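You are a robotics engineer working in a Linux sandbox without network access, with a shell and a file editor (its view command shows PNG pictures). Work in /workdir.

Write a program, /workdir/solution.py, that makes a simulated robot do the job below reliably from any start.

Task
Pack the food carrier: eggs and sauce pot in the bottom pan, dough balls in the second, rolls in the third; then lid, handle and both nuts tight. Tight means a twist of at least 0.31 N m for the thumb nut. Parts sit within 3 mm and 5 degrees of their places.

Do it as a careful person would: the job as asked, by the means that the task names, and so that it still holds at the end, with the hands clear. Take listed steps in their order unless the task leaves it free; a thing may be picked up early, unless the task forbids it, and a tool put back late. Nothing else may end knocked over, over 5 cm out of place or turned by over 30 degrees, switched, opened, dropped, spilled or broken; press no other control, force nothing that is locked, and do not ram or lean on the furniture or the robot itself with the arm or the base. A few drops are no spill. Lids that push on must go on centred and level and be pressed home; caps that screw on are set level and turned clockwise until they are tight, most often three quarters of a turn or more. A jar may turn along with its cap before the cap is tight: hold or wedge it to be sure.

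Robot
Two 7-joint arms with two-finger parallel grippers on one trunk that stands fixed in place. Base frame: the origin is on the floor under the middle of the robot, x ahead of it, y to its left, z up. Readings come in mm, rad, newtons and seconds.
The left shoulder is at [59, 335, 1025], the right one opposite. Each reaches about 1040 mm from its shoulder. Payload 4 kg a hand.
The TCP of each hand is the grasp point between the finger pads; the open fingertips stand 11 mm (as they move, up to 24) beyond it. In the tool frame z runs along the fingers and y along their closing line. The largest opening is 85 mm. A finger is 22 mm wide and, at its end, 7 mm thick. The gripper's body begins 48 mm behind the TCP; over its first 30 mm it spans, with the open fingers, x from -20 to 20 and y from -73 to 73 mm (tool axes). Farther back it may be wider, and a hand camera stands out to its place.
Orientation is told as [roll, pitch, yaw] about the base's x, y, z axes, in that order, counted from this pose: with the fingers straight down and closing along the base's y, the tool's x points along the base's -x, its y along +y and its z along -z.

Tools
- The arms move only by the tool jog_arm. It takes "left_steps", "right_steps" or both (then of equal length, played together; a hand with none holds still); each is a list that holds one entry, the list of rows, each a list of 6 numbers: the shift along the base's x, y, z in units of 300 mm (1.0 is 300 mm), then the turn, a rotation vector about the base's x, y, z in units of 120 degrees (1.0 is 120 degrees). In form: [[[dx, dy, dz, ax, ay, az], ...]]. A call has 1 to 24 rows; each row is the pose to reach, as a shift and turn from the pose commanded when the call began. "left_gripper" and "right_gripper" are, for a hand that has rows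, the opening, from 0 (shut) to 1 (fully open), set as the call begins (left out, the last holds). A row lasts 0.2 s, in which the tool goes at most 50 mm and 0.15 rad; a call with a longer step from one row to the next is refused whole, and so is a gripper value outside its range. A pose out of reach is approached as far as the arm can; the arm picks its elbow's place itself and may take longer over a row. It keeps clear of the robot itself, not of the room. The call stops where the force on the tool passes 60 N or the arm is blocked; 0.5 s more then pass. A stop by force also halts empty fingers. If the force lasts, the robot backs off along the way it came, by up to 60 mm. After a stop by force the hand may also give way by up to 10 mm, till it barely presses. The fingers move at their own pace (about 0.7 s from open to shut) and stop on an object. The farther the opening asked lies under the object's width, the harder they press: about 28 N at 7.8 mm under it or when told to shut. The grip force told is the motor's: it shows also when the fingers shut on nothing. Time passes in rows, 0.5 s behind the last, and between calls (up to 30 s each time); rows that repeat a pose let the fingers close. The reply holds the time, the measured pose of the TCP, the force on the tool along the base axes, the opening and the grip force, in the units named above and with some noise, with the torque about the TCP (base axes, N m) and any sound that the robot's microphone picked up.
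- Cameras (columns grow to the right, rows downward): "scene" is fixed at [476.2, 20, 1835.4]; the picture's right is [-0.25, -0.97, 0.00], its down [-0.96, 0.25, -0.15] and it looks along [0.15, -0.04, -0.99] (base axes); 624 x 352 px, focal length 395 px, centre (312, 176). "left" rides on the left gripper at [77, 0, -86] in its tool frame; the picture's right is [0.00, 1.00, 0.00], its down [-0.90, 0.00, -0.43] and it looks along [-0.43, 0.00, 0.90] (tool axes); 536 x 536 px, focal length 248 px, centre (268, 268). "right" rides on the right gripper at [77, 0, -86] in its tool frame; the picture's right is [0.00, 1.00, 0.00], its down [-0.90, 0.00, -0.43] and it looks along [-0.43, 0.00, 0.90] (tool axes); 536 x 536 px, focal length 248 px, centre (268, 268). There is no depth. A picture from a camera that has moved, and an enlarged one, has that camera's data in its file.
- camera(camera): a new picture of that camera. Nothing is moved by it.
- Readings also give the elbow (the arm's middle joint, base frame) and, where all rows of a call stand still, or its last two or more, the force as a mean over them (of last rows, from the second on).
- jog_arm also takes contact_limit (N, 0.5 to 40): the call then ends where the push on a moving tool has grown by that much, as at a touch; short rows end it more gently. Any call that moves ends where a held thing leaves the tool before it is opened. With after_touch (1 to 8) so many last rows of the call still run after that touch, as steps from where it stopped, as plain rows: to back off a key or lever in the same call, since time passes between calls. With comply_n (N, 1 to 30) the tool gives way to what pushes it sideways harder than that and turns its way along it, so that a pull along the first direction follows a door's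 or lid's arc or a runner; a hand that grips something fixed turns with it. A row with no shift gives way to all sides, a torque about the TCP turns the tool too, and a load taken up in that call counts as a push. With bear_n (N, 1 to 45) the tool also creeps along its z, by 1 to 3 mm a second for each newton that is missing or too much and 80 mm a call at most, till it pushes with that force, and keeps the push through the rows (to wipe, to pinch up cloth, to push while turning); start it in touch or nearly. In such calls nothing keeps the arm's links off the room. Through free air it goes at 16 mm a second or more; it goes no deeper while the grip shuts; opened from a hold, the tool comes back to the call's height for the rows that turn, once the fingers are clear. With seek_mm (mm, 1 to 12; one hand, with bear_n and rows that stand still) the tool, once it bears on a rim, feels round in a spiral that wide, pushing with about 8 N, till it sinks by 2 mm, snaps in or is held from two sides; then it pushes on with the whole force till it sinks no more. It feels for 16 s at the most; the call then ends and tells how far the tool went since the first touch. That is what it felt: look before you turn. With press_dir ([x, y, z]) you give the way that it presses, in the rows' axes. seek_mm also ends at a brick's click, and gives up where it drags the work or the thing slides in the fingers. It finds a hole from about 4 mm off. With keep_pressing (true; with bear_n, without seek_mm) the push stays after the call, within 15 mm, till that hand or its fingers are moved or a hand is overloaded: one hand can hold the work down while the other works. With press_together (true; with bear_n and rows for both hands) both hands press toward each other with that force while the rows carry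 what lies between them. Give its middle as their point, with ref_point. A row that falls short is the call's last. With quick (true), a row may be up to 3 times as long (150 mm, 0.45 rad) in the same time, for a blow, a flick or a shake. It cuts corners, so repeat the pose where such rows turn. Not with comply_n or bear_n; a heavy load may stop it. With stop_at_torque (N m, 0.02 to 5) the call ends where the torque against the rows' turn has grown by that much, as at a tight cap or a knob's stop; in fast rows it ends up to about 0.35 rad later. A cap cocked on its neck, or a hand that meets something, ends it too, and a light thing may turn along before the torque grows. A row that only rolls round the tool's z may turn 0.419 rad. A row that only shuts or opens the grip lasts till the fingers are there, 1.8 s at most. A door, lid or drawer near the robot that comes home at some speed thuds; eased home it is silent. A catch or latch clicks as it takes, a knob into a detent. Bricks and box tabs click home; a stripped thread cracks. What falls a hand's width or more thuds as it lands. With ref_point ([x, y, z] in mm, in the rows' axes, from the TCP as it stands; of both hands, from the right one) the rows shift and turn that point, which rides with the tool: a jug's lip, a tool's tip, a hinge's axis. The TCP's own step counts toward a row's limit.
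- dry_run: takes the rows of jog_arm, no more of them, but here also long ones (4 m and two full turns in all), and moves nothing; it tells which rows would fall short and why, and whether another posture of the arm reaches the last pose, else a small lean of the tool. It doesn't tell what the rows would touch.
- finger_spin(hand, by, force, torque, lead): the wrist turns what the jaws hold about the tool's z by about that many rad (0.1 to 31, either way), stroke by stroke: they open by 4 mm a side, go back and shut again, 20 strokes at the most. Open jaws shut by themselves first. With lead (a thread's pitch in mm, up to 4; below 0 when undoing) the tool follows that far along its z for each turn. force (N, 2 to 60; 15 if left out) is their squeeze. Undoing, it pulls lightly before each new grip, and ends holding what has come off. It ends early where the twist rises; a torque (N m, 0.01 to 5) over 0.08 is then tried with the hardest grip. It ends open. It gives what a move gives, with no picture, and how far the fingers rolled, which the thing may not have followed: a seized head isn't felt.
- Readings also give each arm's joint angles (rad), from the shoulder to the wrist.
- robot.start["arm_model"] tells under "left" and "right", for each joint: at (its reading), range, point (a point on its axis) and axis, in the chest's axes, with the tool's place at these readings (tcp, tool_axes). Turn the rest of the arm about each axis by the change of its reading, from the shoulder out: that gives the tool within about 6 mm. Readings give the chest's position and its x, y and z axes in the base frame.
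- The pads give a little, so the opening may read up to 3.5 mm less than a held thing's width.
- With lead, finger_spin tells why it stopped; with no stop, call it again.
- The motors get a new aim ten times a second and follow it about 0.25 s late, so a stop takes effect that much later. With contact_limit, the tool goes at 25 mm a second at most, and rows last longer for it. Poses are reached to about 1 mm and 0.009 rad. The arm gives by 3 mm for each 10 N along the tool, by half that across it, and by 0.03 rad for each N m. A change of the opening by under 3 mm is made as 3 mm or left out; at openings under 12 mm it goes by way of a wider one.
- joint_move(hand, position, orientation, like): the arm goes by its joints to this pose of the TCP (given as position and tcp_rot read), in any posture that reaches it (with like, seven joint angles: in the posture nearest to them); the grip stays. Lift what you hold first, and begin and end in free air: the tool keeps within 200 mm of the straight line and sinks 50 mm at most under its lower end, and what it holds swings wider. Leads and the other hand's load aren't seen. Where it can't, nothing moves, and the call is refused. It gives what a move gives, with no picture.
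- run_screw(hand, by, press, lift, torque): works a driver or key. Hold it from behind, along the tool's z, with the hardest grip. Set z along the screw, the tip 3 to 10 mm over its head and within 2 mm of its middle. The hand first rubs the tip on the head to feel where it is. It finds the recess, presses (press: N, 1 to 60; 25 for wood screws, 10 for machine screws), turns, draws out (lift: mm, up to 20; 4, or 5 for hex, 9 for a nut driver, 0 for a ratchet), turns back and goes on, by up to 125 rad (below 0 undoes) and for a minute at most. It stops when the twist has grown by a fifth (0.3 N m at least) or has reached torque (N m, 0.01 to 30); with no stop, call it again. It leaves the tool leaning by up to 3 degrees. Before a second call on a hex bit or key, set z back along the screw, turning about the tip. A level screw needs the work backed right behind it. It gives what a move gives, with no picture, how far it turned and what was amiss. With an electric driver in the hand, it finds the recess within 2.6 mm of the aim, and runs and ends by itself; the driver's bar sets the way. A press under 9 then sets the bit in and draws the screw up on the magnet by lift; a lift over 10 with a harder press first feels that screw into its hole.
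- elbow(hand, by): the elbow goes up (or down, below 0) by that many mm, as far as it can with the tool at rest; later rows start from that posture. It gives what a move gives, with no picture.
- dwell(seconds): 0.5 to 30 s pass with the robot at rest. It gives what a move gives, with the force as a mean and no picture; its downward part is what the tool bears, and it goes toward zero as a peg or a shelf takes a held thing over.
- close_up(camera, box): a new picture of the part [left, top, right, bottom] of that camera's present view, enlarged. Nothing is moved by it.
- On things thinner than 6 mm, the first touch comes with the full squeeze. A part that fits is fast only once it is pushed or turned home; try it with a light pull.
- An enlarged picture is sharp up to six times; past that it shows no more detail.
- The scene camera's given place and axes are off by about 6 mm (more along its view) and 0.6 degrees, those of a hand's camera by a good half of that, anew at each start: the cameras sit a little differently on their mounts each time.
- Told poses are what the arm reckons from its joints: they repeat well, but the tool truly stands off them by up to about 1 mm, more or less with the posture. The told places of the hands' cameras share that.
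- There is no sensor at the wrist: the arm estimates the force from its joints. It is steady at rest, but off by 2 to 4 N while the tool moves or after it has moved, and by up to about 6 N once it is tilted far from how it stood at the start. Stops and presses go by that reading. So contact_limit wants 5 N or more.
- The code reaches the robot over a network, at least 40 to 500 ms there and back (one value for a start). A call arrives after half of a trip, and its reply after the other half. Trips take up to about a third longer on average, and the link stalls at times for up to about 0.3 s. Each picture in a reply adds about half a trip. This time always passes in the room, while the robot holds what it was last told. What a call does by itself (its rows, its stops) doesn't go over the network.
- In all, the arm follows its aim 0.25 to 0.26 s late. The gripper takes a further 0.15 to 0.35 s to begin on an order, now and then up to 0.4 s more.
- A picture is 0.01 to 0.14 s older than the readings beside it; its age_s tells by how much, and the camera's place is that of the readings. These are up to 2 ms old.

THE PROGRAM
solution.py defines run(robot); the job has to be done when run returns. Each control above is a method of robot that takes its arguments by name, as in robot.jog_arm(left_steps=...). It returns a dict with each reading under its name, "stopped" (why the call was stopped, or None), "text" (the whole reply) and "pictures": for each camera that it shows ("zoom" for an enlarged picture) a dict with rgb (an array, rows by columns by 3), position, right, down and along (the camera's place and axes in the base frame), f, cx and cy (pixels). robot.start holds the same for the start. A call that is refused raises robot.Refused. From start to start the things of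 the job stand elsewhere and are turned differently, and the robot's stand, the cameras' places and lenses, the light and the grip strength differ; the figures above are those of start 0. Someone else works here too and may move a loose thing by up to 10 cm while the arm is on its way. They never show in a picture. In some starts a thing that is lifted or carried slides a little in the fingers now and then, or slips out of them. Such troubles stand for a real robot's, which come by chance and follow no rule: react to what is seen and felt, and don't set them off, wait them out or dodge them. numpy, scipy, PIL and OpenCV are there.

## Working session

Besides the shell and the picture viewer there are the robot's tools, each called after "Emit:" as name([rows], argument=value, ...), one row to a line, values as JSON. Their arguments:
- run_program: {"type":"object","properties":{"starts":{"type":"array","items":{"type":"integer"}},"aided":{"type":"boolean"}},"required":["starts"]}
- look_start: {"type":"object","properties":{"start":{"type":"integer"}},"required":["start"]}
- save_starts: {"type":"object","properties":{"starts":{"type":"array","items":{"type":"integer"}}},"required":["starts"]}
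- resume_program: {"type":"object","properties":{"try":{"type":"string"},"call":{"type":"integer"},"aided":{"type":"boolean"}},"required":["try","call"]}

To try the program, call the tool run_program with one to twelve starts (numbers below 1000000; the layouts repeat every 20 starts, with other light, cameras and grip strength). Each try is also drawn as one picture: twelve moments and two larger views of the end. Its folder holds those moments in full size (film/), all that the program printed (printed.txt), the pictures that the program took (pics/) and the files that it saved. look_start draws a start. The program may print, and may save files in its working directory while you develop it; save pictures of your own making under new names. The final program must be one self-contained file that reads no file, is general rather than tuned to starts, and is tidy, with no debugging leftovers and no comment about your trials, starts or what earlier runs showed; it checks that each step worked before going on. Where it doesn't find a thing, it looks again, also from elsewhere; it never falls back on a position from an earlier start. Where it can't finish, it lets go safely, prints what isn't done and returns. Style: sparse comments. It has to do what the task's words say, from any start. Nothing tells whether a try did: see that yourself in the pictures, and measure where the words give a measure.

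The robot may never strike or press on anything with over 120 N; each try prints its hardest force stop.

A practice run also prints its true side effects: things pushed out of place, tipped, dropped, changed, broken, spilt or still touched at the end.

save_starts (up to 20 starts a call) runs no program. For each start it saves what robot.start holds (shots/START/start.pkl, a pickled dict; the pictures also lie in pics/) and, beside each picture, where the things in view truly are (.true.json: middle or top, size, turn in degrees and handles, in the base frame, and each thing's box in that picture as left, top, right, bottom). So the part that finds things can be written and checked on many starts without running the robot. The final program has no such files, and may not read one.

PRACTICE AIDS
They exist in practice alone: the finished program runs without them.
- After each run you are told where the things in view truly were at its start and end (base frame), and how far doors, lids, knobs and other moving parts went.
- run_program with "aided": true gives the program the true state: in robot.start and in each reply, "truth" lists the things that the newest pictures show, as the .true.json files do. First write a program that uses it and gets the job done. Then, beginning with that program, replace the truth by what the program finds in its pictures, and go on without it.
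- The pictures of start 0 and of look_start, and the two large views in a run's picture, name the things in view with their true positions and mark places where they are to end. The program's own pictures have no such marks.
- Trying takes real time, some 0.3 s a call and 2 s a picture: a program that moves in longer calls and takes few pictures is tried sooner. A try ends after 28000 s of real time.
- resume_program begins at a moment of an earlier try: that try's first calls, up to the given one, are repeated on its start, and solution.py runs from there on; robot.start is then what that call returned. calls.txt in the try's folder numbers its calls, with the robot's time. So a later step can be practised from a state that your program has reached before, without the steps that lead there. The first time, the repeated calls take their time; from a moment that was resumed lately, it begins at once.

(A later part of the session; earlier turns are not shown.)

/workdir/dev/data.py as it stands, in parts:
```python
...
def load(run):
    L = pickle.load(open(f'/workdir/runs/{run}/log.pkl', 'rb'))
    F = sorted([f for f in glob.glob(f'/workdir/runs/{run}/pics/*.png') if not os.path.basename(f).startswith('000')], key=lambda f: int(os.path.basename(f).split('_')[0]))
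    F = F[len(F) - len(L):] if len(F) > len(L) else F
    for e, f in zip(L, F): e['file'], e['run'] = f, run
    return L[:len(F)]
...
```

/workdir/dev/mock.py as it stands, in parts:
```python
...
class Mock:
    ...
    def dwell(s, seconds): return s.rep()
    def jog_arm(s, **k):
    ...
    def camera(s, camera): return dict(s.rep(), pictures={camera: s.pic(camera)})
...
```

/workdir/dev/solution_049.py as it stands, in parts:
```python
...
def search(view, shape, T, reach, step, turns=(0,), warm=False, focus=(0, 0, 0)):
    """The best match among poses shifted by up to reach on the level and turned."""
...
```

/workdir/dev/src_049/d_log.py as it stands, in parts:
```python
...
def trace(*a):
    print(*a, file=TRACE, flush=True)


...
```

Emit:
resume_program(try="049_start415", call=573, aided=true)

```text
start 415: the program ran to its end; ended at 1124 s after 47 calls; force stops 0; side effects: carrier nut is still touched; carrier nut is still touched; picture: runs/051_start415/film.png
truly, at the start (base frame, mm): stacking pan middle [629.0, 305.0, 757.0], turned -90.0 degrees; stacking pan middle [799.0, 305.0, 757.0], turned -90.0 degrees; boiled egg middle [594.0, -113.0, 748.0], turned -88.0 degrees; boiled egg middle [594.0, -198.0, 748.0], turned -88.0 degrees; sauce pot middle [594.0, -280.0, 747.0], turned -90.0 degrees; dough ball middle [678.0, -107.0, 745.0], turned -84.0 degrees; dough ball middle [678.0, -182.0, 745.0], turned -84.0 degrees; dough ball middle [678.0, -257.0, 745.0], turned -84.0 degrees; knotted roll middle [674.0, -345.0, 748.0], turned -90.0 degrees; knotted roll middle [764.0, -345.0, 748.0], turned -90.0 degrees; carrier lid middle [804.0, -175.0, 742.0], turned -90.0 degrees; carrier handle middle [744.0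, 450.0, 763.0], turned 0.0 degrees; thumb nut middle [614.0, 140.0, 736.0], turned -90.0 degrees; thumb nut middle [614.0, 75.0, 736.0], turned -90.0 degrees; carrier parts board middle [714.0, 40.0, 725.0], turned -90.0 degrees; bottom pan middle [789.0, 40.0, 839.0], turned -90.0 degrees
truly, at the end (base frame, mm): stacking pan middle [788.0, 37.0, 871.0], turned -92.0 degrees; stacking pan middle [788.0, 37.0, 818.0], turned -93.0 degrees; carrier lid middle [789.0, 38.0, 908.0], turned -94.0 degrees; carrier handle middle [788.0, 39.0, 937.0], turned -93.0 degrees; thumb nut middle [791.0, 121.0, 937.0], turned -107.0 degrees; thumb nut middle [784.0, -45.0, 937.0], turned -127.0 degrees; bottom pan middle [788.0, 38.0, 839.0], turned -93.0 degrees; carrier parts board middle [714.0, 40.0, 725.0], turned -90.0 degrees; food carrier leaflet middle [992.0, 80.0, 853.0], turned -90.0 degrees
[('stacking pan', [789.0, 38.0, 871.0], -91.0, 0), ('stacking pan', [788.0, 37.0, 818.0], -92.0, 0), ('carrier lid', [790.0, 39.0, 908.0], -93.0, 0), ('carrier handle', [789.0, 39.0, 937.0], -92.0, 0), ('thumb nut', [791.0, 121.0, 937.0], -104.0, 0), ('thumb nut', [786.0, -45.0, 937.0], -123.0, 0), ('bottom pan', [789.0, 38.0, 839.0], -92.0, 0)]
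left gap 28.3 grip 43.1 twist at rest 0.39
   2: 0.87 Nm, nut 0.0 | 4: 0.46 Nm, nut -1.0 | 6: 0.84 Nm, nut -1.0 | 8: 0.26 Nm, nut -2.0 | 10: 0.31 Nm, nut -2.0 | 12: 0.45 Nm, nut -2.0 | 14: 0.32 Nm, nut -3.0 | 16: 0.23 Nm, nut -3.0 | 18: 0.44 Nm, nut -3.0
right gap 28.3 grip 43.0 twist at rest 0.36
   2: 0.36 Nm, nut 0.0 | 4: 0.39 Nm, nut -1.0 | 6: 0.43 Nm, nut -1.0 | 8: 0.42 Nm, nut -1.0 | 10: 0.03 Nm, nut -2.0 | 12: 0.47 Nm, nut -2.0 | 14: 0.39 Nm, nut -2.0 | 16: 0.27 Nm, nut -3.0 | 18: 0.01 Nm, nut -3.0
```

```bash
cd /workdir; for d in runs/*; do if [ -f $d/trace.txt ]; then n=$(grep -c "stroke/swing" $d/trace.txt); if [ $n -gt 10 ]; then echo -n "$(basename $d):"; grep "stroke/swing" $d/trace.txt | sed 's/.* gap [0-9.]* \([0-9.]*\) q.*/\1/' | sort -n | awk '{a[NR]=$1} END{printf "%s ", a[int(NR/2)]}'; fi; fi; done; echo; grep -l "turned .* grip" runs/*/printed.txt | while read f; do echo $f; grep "turned .* grip" $f | cut -c1-170; done | head -50
```

```text
018_start2:28.8 018_start4:30.8 018_start5:39.8 018_start6:29.7 023_start1:25.7 023_start2:28.7 023_start3:30.8 023_start4:30.9 023_start5:39.9 025_start1:25.8 025_start27:34.8 025_start48:38.9 025_start54:36.9 025_start6:29.8 027_start1:25.7 027_start201:26.8 027_start202:27.7 027_start203:25.8 027_start70:42.8 033_start204:37.8 033_start205:41.8 033_start206:31.8 033_start207:42.8 033_start208:33.8 033_start209:24.8 033_start210:24.8 033_start33:23.8 040_start211:27.8 040_start212:30.8 040_start213:25.8 040_start214:30.8 040_start215:31.8 040_start216:33.7 040_start217:38.9 040_start218:31.8 041_start213:25.8 041_start214:30.8 041_start219:34.7 041_start220:32.8 041_start221:33.9 041_start222:24.7 041_start223:37.8 041_start224:32.8 044_start302:44.8 044_start309:26.8 046_start213:25.8 046_start224:32.7 046_start302:44.7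 046_start305:39.8 047_start213:25.8 047_start216:33.8 047_start224:32.9 047_start305:39.8 047_start309:26.8 
runs/027_start1/printed.txt
left .......f...........fSS [(0.5, 44), (0.7, 44), (1.0, None)] turned -3.2 grip 26.2
right ..f.ff....f.ff....ffSS [(0.5, 12), (0.7, None)] turned -0.8 grip 25.7
runs/027_start201/printed.txt
left .........f..f.sS [(0.5, 24), (0.7, 26), (1.0, None)] turned -1.4 grip 26.9
right .............fSS [(0.5, None)] turned -0.6 grip 26.6
runs/027_start202/printed.txt
left ...f.f..fff......fffSS [(0.5, None)] turned -0.4 grip 27.8
right .......f..........ffSS [(0.5, 12), (0.7, 29), (1.0, None)] turned -2.0 grip 27.6
runs/027_start203/printed.txt
left .................fffSS [(0.5, None)] turned -0.6 grip 25.6
right ..f.f..ff...f..f..ffSS [(0.5, 12), (0.7, None)] turned -1.4 grip 25.6
runs/027_start70/printed.txt
left ..................ffSS [(0.5, 26), (0.7, 27), (1.0, None)] turned -1.8 grip 43.1
right ..................ffSS [(0.5, 1), (0.7, 11), (1.0, None)] turned -1.0 grip 42.8
```

```bash
cd /workdir; cat > dev/x_measure.py <<'EOF'
import numpy as np
from scipy.spatial.transform import Rotation
def things(robot, cam):
    T = robot.camera(camera=cam)['truth']
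    return T if isinstance(T, list) else T['things']
wrap = lambda a, p: (a + p / 2) % p - p / 2
def run(robot):
    for side in ('left', 'right'):
        robot.jog_arm(**{side + '_steps': [[[0] * 6] * 3], side + '_gripper': 0})
    for side in ('left', 'right'):
        S = dict(r=robot.jog_arm(**{side + '_steps': [[[0] * 6]], side + '_gripper': 38 / 85}))
        def nut():
            T = things(robot, side)
            n = min([t for t in T if 'nut' in t['name']], key=lambda t: np.linalg.norm(np.subtract(t['centre'], S['r'][side + '_position'])))
            return np.array(n['centre']), n['yaw'], [t for t in T if 'handle' in t['name']][0]['yaw']
        c, y, h = nut()
        y0 = y - h
        def turn(a):
            n = int(np.ceil(abs(a) / 7)) or 1
            rows = [[0, 0, 0, 0, 0, a / 120 * min((k + 1) / n, 1)] for k in range(n + 1)]
            S['r'] = robot.jog_arm(ref_point=(c - S['r'][side + '_position']).tolist(), **{side + '_steps': [rows]})
        def grip(g):
            S['r'] = robot.jog_arm(**{side + '_steps': [[[0] * 6] * 2], side + '_gripper': g / 85})
        def twist():
            rs = [S['r']] + [robot.dwell(seconds=0.5) for _ in range(3)]
            return np.mean([r[side + '_moment'][2] + np.cross(np.subtract(r[side + '_position'], c) / 1000, r[side + '_ft_force'])[2] for r in rs])
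        if side == 'right':
            turn(-60)
        base = []
        for a in (4, 4, 4, -4, -4, -4):
            turn(a); base.append(round(twist(), 2))
        R = Rotation.from_euler('xyz', S['r'][side + '_tcp_rot']).as_matrix()
        turn(wrap(y - np.degrees(np.arctan2(R[1, 1], R[0, 1])), 30))
        grip(0)
        print(side, 'open baseline', [float(b) for b in base], 'gap', S['r'][side + '_finger_gap'], 'grip', S['r'][side + '_grip_force'], 'rest %.2f' % twist())
        for a, n in ((4, 14), (-4, 17)):
            out = []
            for k in range(n):
                turn(a); m = twist(); c, y, h = nut()
                out.append('%+d:%.2f' % (wrap(y - h - y0, 360), m))
            print('  ', 'loosen' if a > 0 else 'tighten', ' '.join(out))
        grip(38); grip(0)
EOF
cp dev/x_measure.py solution.py
```

```text
(no output)
```

Emit:
resume_program(try="049_start415", call=573, aided=true)

```text
start 415: the program ran to its end; ended at 1501 s after 379 calls; force stops 0; side effects: carrier nut is still touched; carrier nut is still touched; picture: runs/052_start415/film.png
truly, at the start (base frame, mm): stacking pan middle [629.0, 305.0, 757.0], turned -90.0 degrees; stacking pan middle [799.0, 305.0, 757.0], turned -90.0 degrees; boiled egg middle [594.0, -113.0, 748.0], turned -88.0 degrees; boiled egg middle [594.0, -198.0, 748.0], turned -88.0 degrees; sauce pot middle [594.0, -280.0, 747.0], turned -90.0 degrees; dough ball middle [678.0, -107.0, 745.0], turned -84.0 degrees; dough ball middle [678.0, -182.0, 745.0], turned -84.0 degrees; dough ball middle [678.0, -257.0, 745.0], turned -84.0 degrees; knotted roll middle [674.0, -345.0, 748.0], turned -90.0 degrees; knotted roll middle [764.0, -345.0, 748.0], turned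 -90.0 degrees; carrier lid middle [804.0, -175.0, 742.0], turned -90.0 degrees; carrier handle middle [744.0, 450.0, 763.0], turned 0.0 degrees; thumb nut middle [614.0, 140.0, 736.0], turned -90.0 degrees; thumb nut middle [614.0, 75.0, 736.0], turned -90.0 degrees; carrier parts board middle [714.0, 40.0, 725.0], turned -90.0 degrees; bottom pan middle [789.0, 40.0, 839.0], turned -90.0 degrees
truly, at the end (base frame, mm): stacking pan middle [788.0, 37.0, 871.0], turned -93.0 degrees; stacking pan middle [788.0, 37.0, 818.0], turned -93.0 degrees; carrier lid middle [789.0, 38.0, 908.0], turned -94.0 degrees; carrier handle middle [788.0, 38.0, 937.0], turned -94.0 degrees; thumb nut middle [792.0, 120.0, 937.0], turned -103.0 degrees; thumb nut middle [783.0, -45.0, 937.0], turned -124.0 degrees; bottom pan middle [788.0, 37.0, 839.0], turned -93.0 degrees; carrier parts board middle [714.0, 40.0, 725.0], turned -90.0 degrees; food carrier leaflet middle [992.0, 80.0, 853.0], turned -90.0 degrees
left open baseline [-0.02, 0.0, 0.09, 0.01, 0.05, 0.05] gap 28.8 grip 43.2 rest 0.13
   loosen -1:0.28 +0:0.05 +1:-0.30 +2:-0.29 +3:-0.23 +4:-0.07 +5:-0.38 +5:-0.26 +6:-0.21 +6:0.05 +6:-0.05 +6:0.21 +6:0.40 +6:0.26
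   tighten +5:0.36 +4:0.55 +4:0.72 +4:0.38 +4:0.40 +4:0.16 +4:-0.15 +4:0.04 +5:-0.13 +4:-0.27 +5:0.11 +5:0.32 +4:0.67 +3:0.65 +2:0.25 +2:0.21 +2:0.34
right open baseline [-0.26, -0.27, -0.29, -0.1, -0.21, -0.33] gap 28.8 grip 42.7 rest -0.12
   loosen -1:0.05 +0:-0.46 +1:-0.99 +5:-0.73 +10:-0.40 +14:-0.42 +18:-0.23 +22:-0.06 +26:-0.23 +31:-0.12 +35:0.06 +39:-0.11 +43:-0.00 +47:-0.20
   tighten +43:0.13 +40:0.09 +36:0.18 +32:0.01 +29:0.41 +25:0.24 +21:0.29 +17:0.21 +14:0.40 +10:0.39 +7:0.27 +6:0.37 +5:0.31 +5:0.03 +4:0.32 +5:0.25 +5:-0.02
```

```bash
cd /workdir; cp dev/solution_049.py solution.py; cat > /tmp/nuts.py <<'EOF'
import glob, pickle, re, numpy as np, os
wrap = lambda a, p=360: (a + p / 2) % p - p / 2
rows=[]
for d in sorted(glob.glob('/workdir/runs/0[2-4]*')):
    if not os.path.exists(d+'/log.pkl') or not os.path.exists(d+'/trace.txt'): continue
    tr=[l for l in open(d+'/trace.txt') if 'stroke/swing' in l]
    if len(tr)<10: continue
    grip=np.median([float(re.search(r' gap [0-9.]+ ([0-9.]+)',l).group(1)) for l in tr])
    try: L=pickle.load(open(d+'/log.pkl','rb'))
    except Exception as e: continue
    out=[]
    for side,sg in (('left',1),('right',-1)):
        ys=[]
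        for e in L:
            if 'see_nut' in e['tag'] and e['side']==side and e['truth']:
                n=[t for t in e['truth'] if 'nut' in t['name'] and t['centre'][2]>920 and sg*(t['centre'][1]-40)>40]
                h=[t for t in e['truth'] if 'handle' in t['name']]
                if n and h: ys.append(n[0]['yaw']-wrap(h[0]['yaw'],180)+ (180 if False else 0))
        if len(ys)>5:
            dy=wrap(np.diff(ys)+40)-40
            out.append('%s total %d last %s'%(side[0],-dy.sum(),(-dy[-4:]).astype(int).tolist()))
    if out: rows.append((grip,d[-12:],out))
for r in sorted(rows): print(r)
EOF
python3 /tmp/nuts.py
```

```text
(np.float64(23.8), '/033_start33', ['l total 1270 last [76, 76, 33, 0]', 'r total 1254 last [66, 12, 1, 1]'])
(np.float64(24.7), '041_start222', ['l total 1259 last [76, 20, 1, 179]', 'r total 1615 last [68, 39, 180, 0]'])
(np.float64(24.8), '033_start209', ['l total 1636 last [76, 44, 179, 0]', 'r total 1617 last [74, 215, 0, 1]'])
(np.float64(24.8), '033_start210', ['l total 1259 last [78, 25, -1, 0]', 'r total 1258 last [67, 21, 1, 0]'])
(np.float64(25.7), 's/023_start1', ['l total 1436 last [11, 1, 0, -2]', 'r total 1446 last [21, 0, 1, 7]'])
(np.float64(25.7), 's/027_start1', ['l total 1442 last [11, 1, 0, 3]', 'r total 1437 last [18, 1, -1, 1]'])
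(np.float64(25.8), '027_start203', ['l total 1079 last [15, 0, 0, 1]', 'r total 1077 last [16, 1, 0, 0]'])
(np.float64(25.8), '040_start213', ['l total 1257 last [0, 0, 0, 0]', 'r total 1258 last [0, 0, 1, 0]'])
(np.float64(25.8), '041_start213', ['l total 1257 last [-103, 197, 1, -1]', 'r total 1257 last [67, 19, 0, 0]'])
(np.float64(25.8), '046_start213', ['l total 897 last [80, 13, 1, 0]', 'r total 899 last [67, 23, 0, 0]'])
(np.float64(25.8), '047_start213', ['l total 1082 last [76, 21, 0, 0]', 'r total 1079 last [67, 40, 0, 0]'])
(np.float64(25.8), 's/025_start1', ['l total 1436 last [19, 0, 0, -3]', 'r total 1436 last [39, 0, 0, -3]'])
(np.float64(26.8), '027_start201', ['l total 1176 last [69, 59, 58, 31]', 'r total 1042 last [67, 4, 1, 0]'])
(np.float64(26.8), '044_start309', ['l total 900 last [76, 18, 0, 0]', 'r total 898 last [67, 38, 0, 0]'])
(np.float64(26.8), '047_start309', ['l total 1259 last [76, 10, 0, 0]', 'r total 1259 last [68, 37, 0, 0]'])
(np.float64(27.7), '027_start202', ['l total 1261 last [15, 0, 0, 0]', 'r total 1260 last [21, 0, 0, 1]'])
(np.float64(27.8), '040_start211', ['l total 888 last [76, 18, 1, -2]', 'r total 962 last [53, 5, 1, 3]'])
(np.float64(28.7), 's/023_start2', ['l total 1433 last [80, 1, 0, -2]', 'r total 1442 last [79, 1, 0, 3]'])
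(np.float64(29.8), 's/025_start6', ['l total 1437 last [79, 1, 2, -1]', 'r total 1528 last [68, 27, 0, -4]'])
(np.float64(30.8), '040_start212', ['l total 1439 last [76, 12, 0, 0]', 'r total 1438 last [80, 77, 5, 0]'])
(np.float64(30.8), '040_start214', ['l total 1440 last [76, 5, 0, 0]', 'r total 1437 last [68, 18, 1, 1]'])
(np.float64(30.8), '041_start214', ['l total 1445 last [75, 79, 1, 0]', 'r total 1439 last [61, 7, 3, 1]'])
(np.float64(30.8), 's/023_start3', ['l total 1433 last [81, 0, 0, 179]', 'r total 1259 last [69, 2, 0, 0]'])
(np.float64(30.9), 's/023_start4', ['l total 1437 last [80, 0, 0, -4]', 'r total 1439 last [6, 0, 1, 1]'])
(np.float64(31.8), '033_start206', ['l total 1259 last [75, 80, 1, 0]', 'r total 1259 last [82, 71, 1, 0]'])
(np.float64(31.8), '040_start215', ['l total 1444 last [75, 79, 1, 0]', 'r total 1439 last [67, 14, 2, 1]'])
(np.float64(31.8), '040_start218', ['l total 1436 last [80, 8, 1, 2]', 'r total 1440 last [80, 76, 0, 0]'])
(np.float64(32.8), '041_start220', ['l total 1620 last [76, 12, 0, 179]', 'r total 1628 last [19, 9, 179, 0]'])
(np.float64(32.8), '041_start224', ['l total 1442 last [76, 19, 0, 0]', 'r total 1439 last [52, 21, 1, 0]'])
(np.float64(32.8), '046_start224', ['l total 1437 last [83, 81, 0, 0]', 'r total 1440 last [82, 77, 0, -1]'])
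(np.float64(32.9), '047_start224', ['l total 1438 last [58, 7, 0, 1]', 'r total 1444 last [81, 75, 1, 0]'])
(np.float64(33.75), '040_start216', ['l total 1077 last [-104, 75, 1, 0]', 'r total 1080 last [-98, 75, 2, 0]'])
(np.float64(33.8), '033_start208', ['l total 1443 last [74, 80, 1, 0]', 'r total 1438 last [69, 8, 0, 1]'])
(np.float64(33.8), '047_start216', ['l total 890 last [-98, 75, 182, -1]', 'r total 598 last [60, 17, 1, 0]'])
(np.float64(33.9), '041_start221', ['l total 1440 last [57, 9, 1, 2]', 'r total 1442 last [82, 77, 0, 0]'])
(np.float64(34.7), '041_start219', ['l total 1273 last [7, 14, 0, 0]', 'r total 1265 last [75, 5, 1, 0]'])
(np.float64(34.8), '/025_start27', ['l total 1067 last [5, 1, -2, -2]', 'r total 1081 last [38, 1, 3, 2]'])
(np.float64(36.9), '/025_start54', ['l total 1442 last [18, 0, 0, -4]', 'r total 1446 last [9, 0, 1, 0]'])
(np.float64(37.8), '033_start204', ['l total 1282 last [76, 36, 179, 1]', 'r total 1337 last [69, 74, 213, 2]'])
(np.float64(37.8), '041_start223', ['l total 1449 last [77, 21, 1, 1]', 'r total 1450 last [80, 68, 29, 1]'])
(np.float64(38.9), '/025_start48', ['l total 1264 last [5, -1, 1, -4]', 'r total 1266 last [4, 1, 2, 0]'])
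(np.float64(38.9), '040_start217', ['l total 1449 last [75, 76, 28, 1]', 'r total 1448 last [80, 68, 27, 0]'])
(np.float64(39.8), '046_start305', ['l total 1458 last [76, 39, 0, 1]', 'r total 1651 last [0, 199, 1, 0]'])
(np.float64(39.8), '047_start305', ['l total 1454 last [75, 75, 27, 1]', 'r total 1632 last [69, 37, 180, 1]'])
(np.float64(39.9), 's/023_start5', ['l total 1439 last [7, 0, 0, -3]', 'r total 1448 last [79, 2, 0, 2]'])
(np.float64(41.8), '033_start205', ['l total 1275 last [74, 76, 31, 1]', 'r total 1284 last [32, 13, 1, 0]'])
(np.float64(42.8), '/027_start70', ['l total 1270 last [21, 1, 2, 0]', 'r total 913 last [9, 1, 1, 1]'])
(np.float64(42.8), '033_start207', ['l total 1265 last [80, 11, 1, 0]', 'r total 939 last [-101, 15, 0, 27]'])
(np.float64(44.8), '044_start302', ['l total 1301 last [25, 7, 2, 3]', 'r total 1401 last [8, 65, 30, 1]'])
(np.float64(44.8), '046_start302', ['l total 1266 last [80, 7, 1, -1]', 'r total 1288 last [79, 24, 0, 0]'])
```

```bash
cd /workdir; grep "tighten" runs/047_start305/trace.txt | tail -7 | cut -c1-70; cat > dev/x_measure2.py <<'EOF'
import numpy as np
from scipy.spatial.transform import Rotation
def things(robot, cam):
    T = robot.camera(camera=cam)['truth']
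    return T if isinstance(T, list) else T['things']
wrap = lambda a, p: (a + p / 2) % p - p / 2
def run(robot):
    for side in ('left', 'right'):
        robot.jog_arm(**{side + '_steps': [[[0] * 6] * 3], side + '_gripper': 0})
    for side in ('left', 'right'):
        S = dict(r=robot.jog_arm(**{side + '_steps': [[[0] * 6]], side + '_gripper': 38 / 85}))
        def nut():
            T = things(robot, side)
            n = min([t for t in T if 'nut' in t['name']], key=lambda t: np.linalg.norm(np.subtract(t['centre'], S['r'][side + '_position'])))
            S['c'], S['y'] = np.array(n['centre']), n['yaw']
            return n['yaw'] - [t for t in T if 'handle' in t['name']][0]['yaw']
        y0 = nut()
        def turn(a):
            n = int(np.ceil(abs(a) / 7.6)) or 1
            rows = [[0, 0, 0, 0, 0, a / 120 * min((k + 1) / n, 1)] for k in range(n + (abs(a) > 5))]
            S['r'] = robot.jog_arm(ref_point=(S['c'] - S['r'][side + '_position']).tolist(), **{side + '_steps': [rows]})
        def grip(g):
            S['r'] = robot.jog_arm(**{side + '_steps': [[[0] * 6] * 2], side + '_gripper': g / 85})
        def head():
            R = Rotation.from_euler('xyz', S['r'][side + '_tcp_rot']).as_matrix()
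            return np.degrees(np.arctan2(R[1, 1], R[0, 1]))
        def twist():
            rs = [S['r']] + [robot.dwell(seconds=0.5) for _ in range(2)]
            return np.mean([r[side + '_moment'][2] + np.cross(np.subtract(r[side + '_position'], S['c']) / 1000, r[side + '_ft_force'])[2] for r in rs])
        turn(-45 if side == 'right' else 25)
        home = head()
        def regrip():
            grip(38)
            turn(wrap(home - head(), 360) + wrap(S['y'] - home, 30))
            grip(0)
        for k in range(6):
            regrip(); turn(12); off = wrap(nut() - y0, 180)
            if off >= 5: break
        print(side, 'grip', S['r'][side + '_grip_force'], 'loosened by', off, 'in', k + 1)
        for sweep in range(2):
            for a in (3, -3):
                regrip(); out = []
                for k in range(13):
                    turn(a); m = twist(); off = wrap(nut() - y0, 180)
                    out.append('%+d:%.2f' % (off, m))
                    if (a > 0 and off > 36) or (a < 0 and off < 7): break
                print('  ', 'loosen' if a > 0 else 'tighten', ' '.join(out))
EOF
cp dev/x_measure2.py solution.py
```

```text
611 1084.6 jog r tighten/stroke/take_nut/set_gap 1 p [781.5, -42.8, 95
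612 1088.3 jog r tighten/stroke/take_nut 11 p [785.3, -50.5, 956.7] [ 
613 1089.6 jog r tighten/stroke/take_nut/set_gap 1 p [784.9, -50.4, 95
614 1090.9 jog l tighten/set_gap 1 p [784.3, 127.8, 955.9] [  0.4  30.
615 1092.3 jog r tighten/set_gap 1 p [786.0, -50.4, 956.9] [   0.    2
616 1093.8 jog l tighten/back_off 4 p [765.1, 144.5, 999.1] [  0.4  30
617 1095.3 jog r tighten/back_off 4 p [776.9, -74.2, 999.5] [   0.1   
```

Emit:
resume_program(try="047_start305", call=613, aided=true)

```text
start 305: the program ran to its end; ended at 1600 s after 498 calls; force stops 0; side effects: carrier nut is still touched; carrier nut is still touched; picture: runs/053_start305/film.png
truly, at the start (base frame, mm): stacking pan middle [629.0, 305.0, 757.0], turned -90.0 degrees; stacking pan middle [799.0, 305.0, 757.0], turned -90.0 degrees; boiled egg middle [594.0, -113.0, 748.0], turned -88.0 degrees; boiled egg middle [594.0, -198.0, 748.0], turned -88.0 degrees; sauce pot middle [594.0, -280.0, 747.0], turned -90.0 degrees; dough ball middle [678.0, -107.0, 745.0], turned -84.0 degrees; dough ball middle [678.0, -182.0, 745.0], turned -84.0 degrees; dough ball middle [678.0, -257.0, 745.0], turned -84.0 degrees; knotted roll middle [674.0, -345.0, 748.0], turned -90.0 degrees; knotted roll middle [764.0, -345.0, 748.0], turned -90.0 degrees; carrier lid middle [804.0, -175.0, 742.0], turned -90.0 degrees; carrier handle middle [744.0, 450.0, 763.0], turned 0.0 degrees; thumb nut middle [614.0, 140.0, 736.0], turned -90.0 degrees; thumb nut middle [614.0, 75.0, 736.0], turned -90.0 degrees; carrier parts board middle [714.0, 40.0, 725.0], turned -90.0 degrees; bottom pan middle [789.0, 40.0, 839.0], turned -90.0 degrees
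truly, at the end (base frame, mm): stacking pan middle [791.0, 39.0, 871.0], turned -91.0 degrees; stacking pan middle [791.0, 38.0, 818.0], turned -91.0 degrees; carrier lid middle [791.0, 40.0, 908.0], turned -90.0 degrees; carrier handle middle [792.0, 39.0, 937.0], turned -91.0 degrees; thumb nut middle [793.0, 121.0, 937.0], turned -79.0 degrees; thumb nut middle [789.0, -44.0, 937.0], turned -121.0 degrees; bottom pan middle [791.0, 39.0, 839.0], turned -91.0 degrees; carrier parts board middle [715.0, 40.0, 725.0], turned -90.0 degrees; food carrier leaflet middle [1014.0, 67.0, 853.0], turned -96.0 degrees
left grip 39.6 loosened by 1.0 in 6
   loosen +1:-0.27 +1:-0.26 +2:-0.19 +2:-0.26 +2:-0.13 +2:-0.15 +2:-0.20 +2:-0.68 +3:-0.71 +6:-0.54 +8:-0.91 +11:-0.60 +14:-0.53
   tighten +14:0.36 +13:0.49 +13:0.33 +12:0.44 +12:0.53 +12:0.59 +11:0.13 +11:0.44 +11:0.03 +11:0.13 +11:0.10 +12:-0.09 +12:-0.02
   loosen +12:-0.12 +12:-0.11 +12:-0.33 +12:0.08 +13:0.13 +13:-0.04 +13:-0.01 +14:-0.45 +15:-0.74 +18:-0.41 +21:-0.28 +24:-0.25 +26:-1.24
   tighten +24:0.33 +21:0.43 +19:0.28 +18:0.36 +17:0.47 +17:0.27 +17:0.38 +16:0.23 +16:0.36 +16:0.33 +16:0.27 +16:0.02 +16:-0.04
right grip 39.1 loosened by 6.0 in 4
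   loosen +6:0.28 +6:0.12 +6:-0.25 +9:-0.11 +12:-0.20 +14:-0.01 +17:-0.05 +20:-0.06 +23:0.22 +26:0.20 +30:0.29 +33:-0.05 +36:0.18
   tighten +36:0.35 +36:0.33 +34:0.55 +31:0.40 +29:0.50 +26:0.53 +23:0.40 +21:0.55 +18:0.70 +15:0.59 +13:0.58 +10:0.62 +8:0.75
   loosen +8:0.53 +8:0.27 +9:0.12 +11:0.15 +14:-0.01 +17:0.17 +20:0.07 +23:0.25 +26:0.04 +29:0.21 +32:0.25 +35:0.08 +38:0.29
   tighten +38:0.11 +38:0.48 +36:0.44 +33:0.51 +31:0.54 +28:0.46 +26:0.55 +23:0.54 +20:0.79 +17:0.55 +15:0.84 +12:0.63 +10:0.72
```

```bash
cd /workdir; cp dev/solution_049.py solution.py
```

```text
(no output)
```

```bash
cd /workdir; cmp solution.py runs/049_start425/solution.py && echo "solution.py is the version of the last 12 tries"; python3 -m py_compile solution.py && echo compiles; grep -c "open(\|pickle\|truth" solution.py; grep -H "" runs/049_start*/printed.txt | sed 's#runs/049_##; s#/printed.txt##'
```

```text
solution.py is the version of the last 12 tries
compiles
0
start412:The carrier is packed.
start413:The carrier is packed.
start414:The carrier is packed.
start415:The carrier is packed.
start416:The carrier is packed.
start417:The carrier is packed.
start418:The carrier is packed.
start419:The carrier is packed.
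start420:The carrier is packed.
start421:third pan: the pan slipped out; trying again
start421:The carrier is packed.
start422:The carrier is packed.
start425:second pan: the pan slipped out; trying again
start425:The carrier is packed.
```

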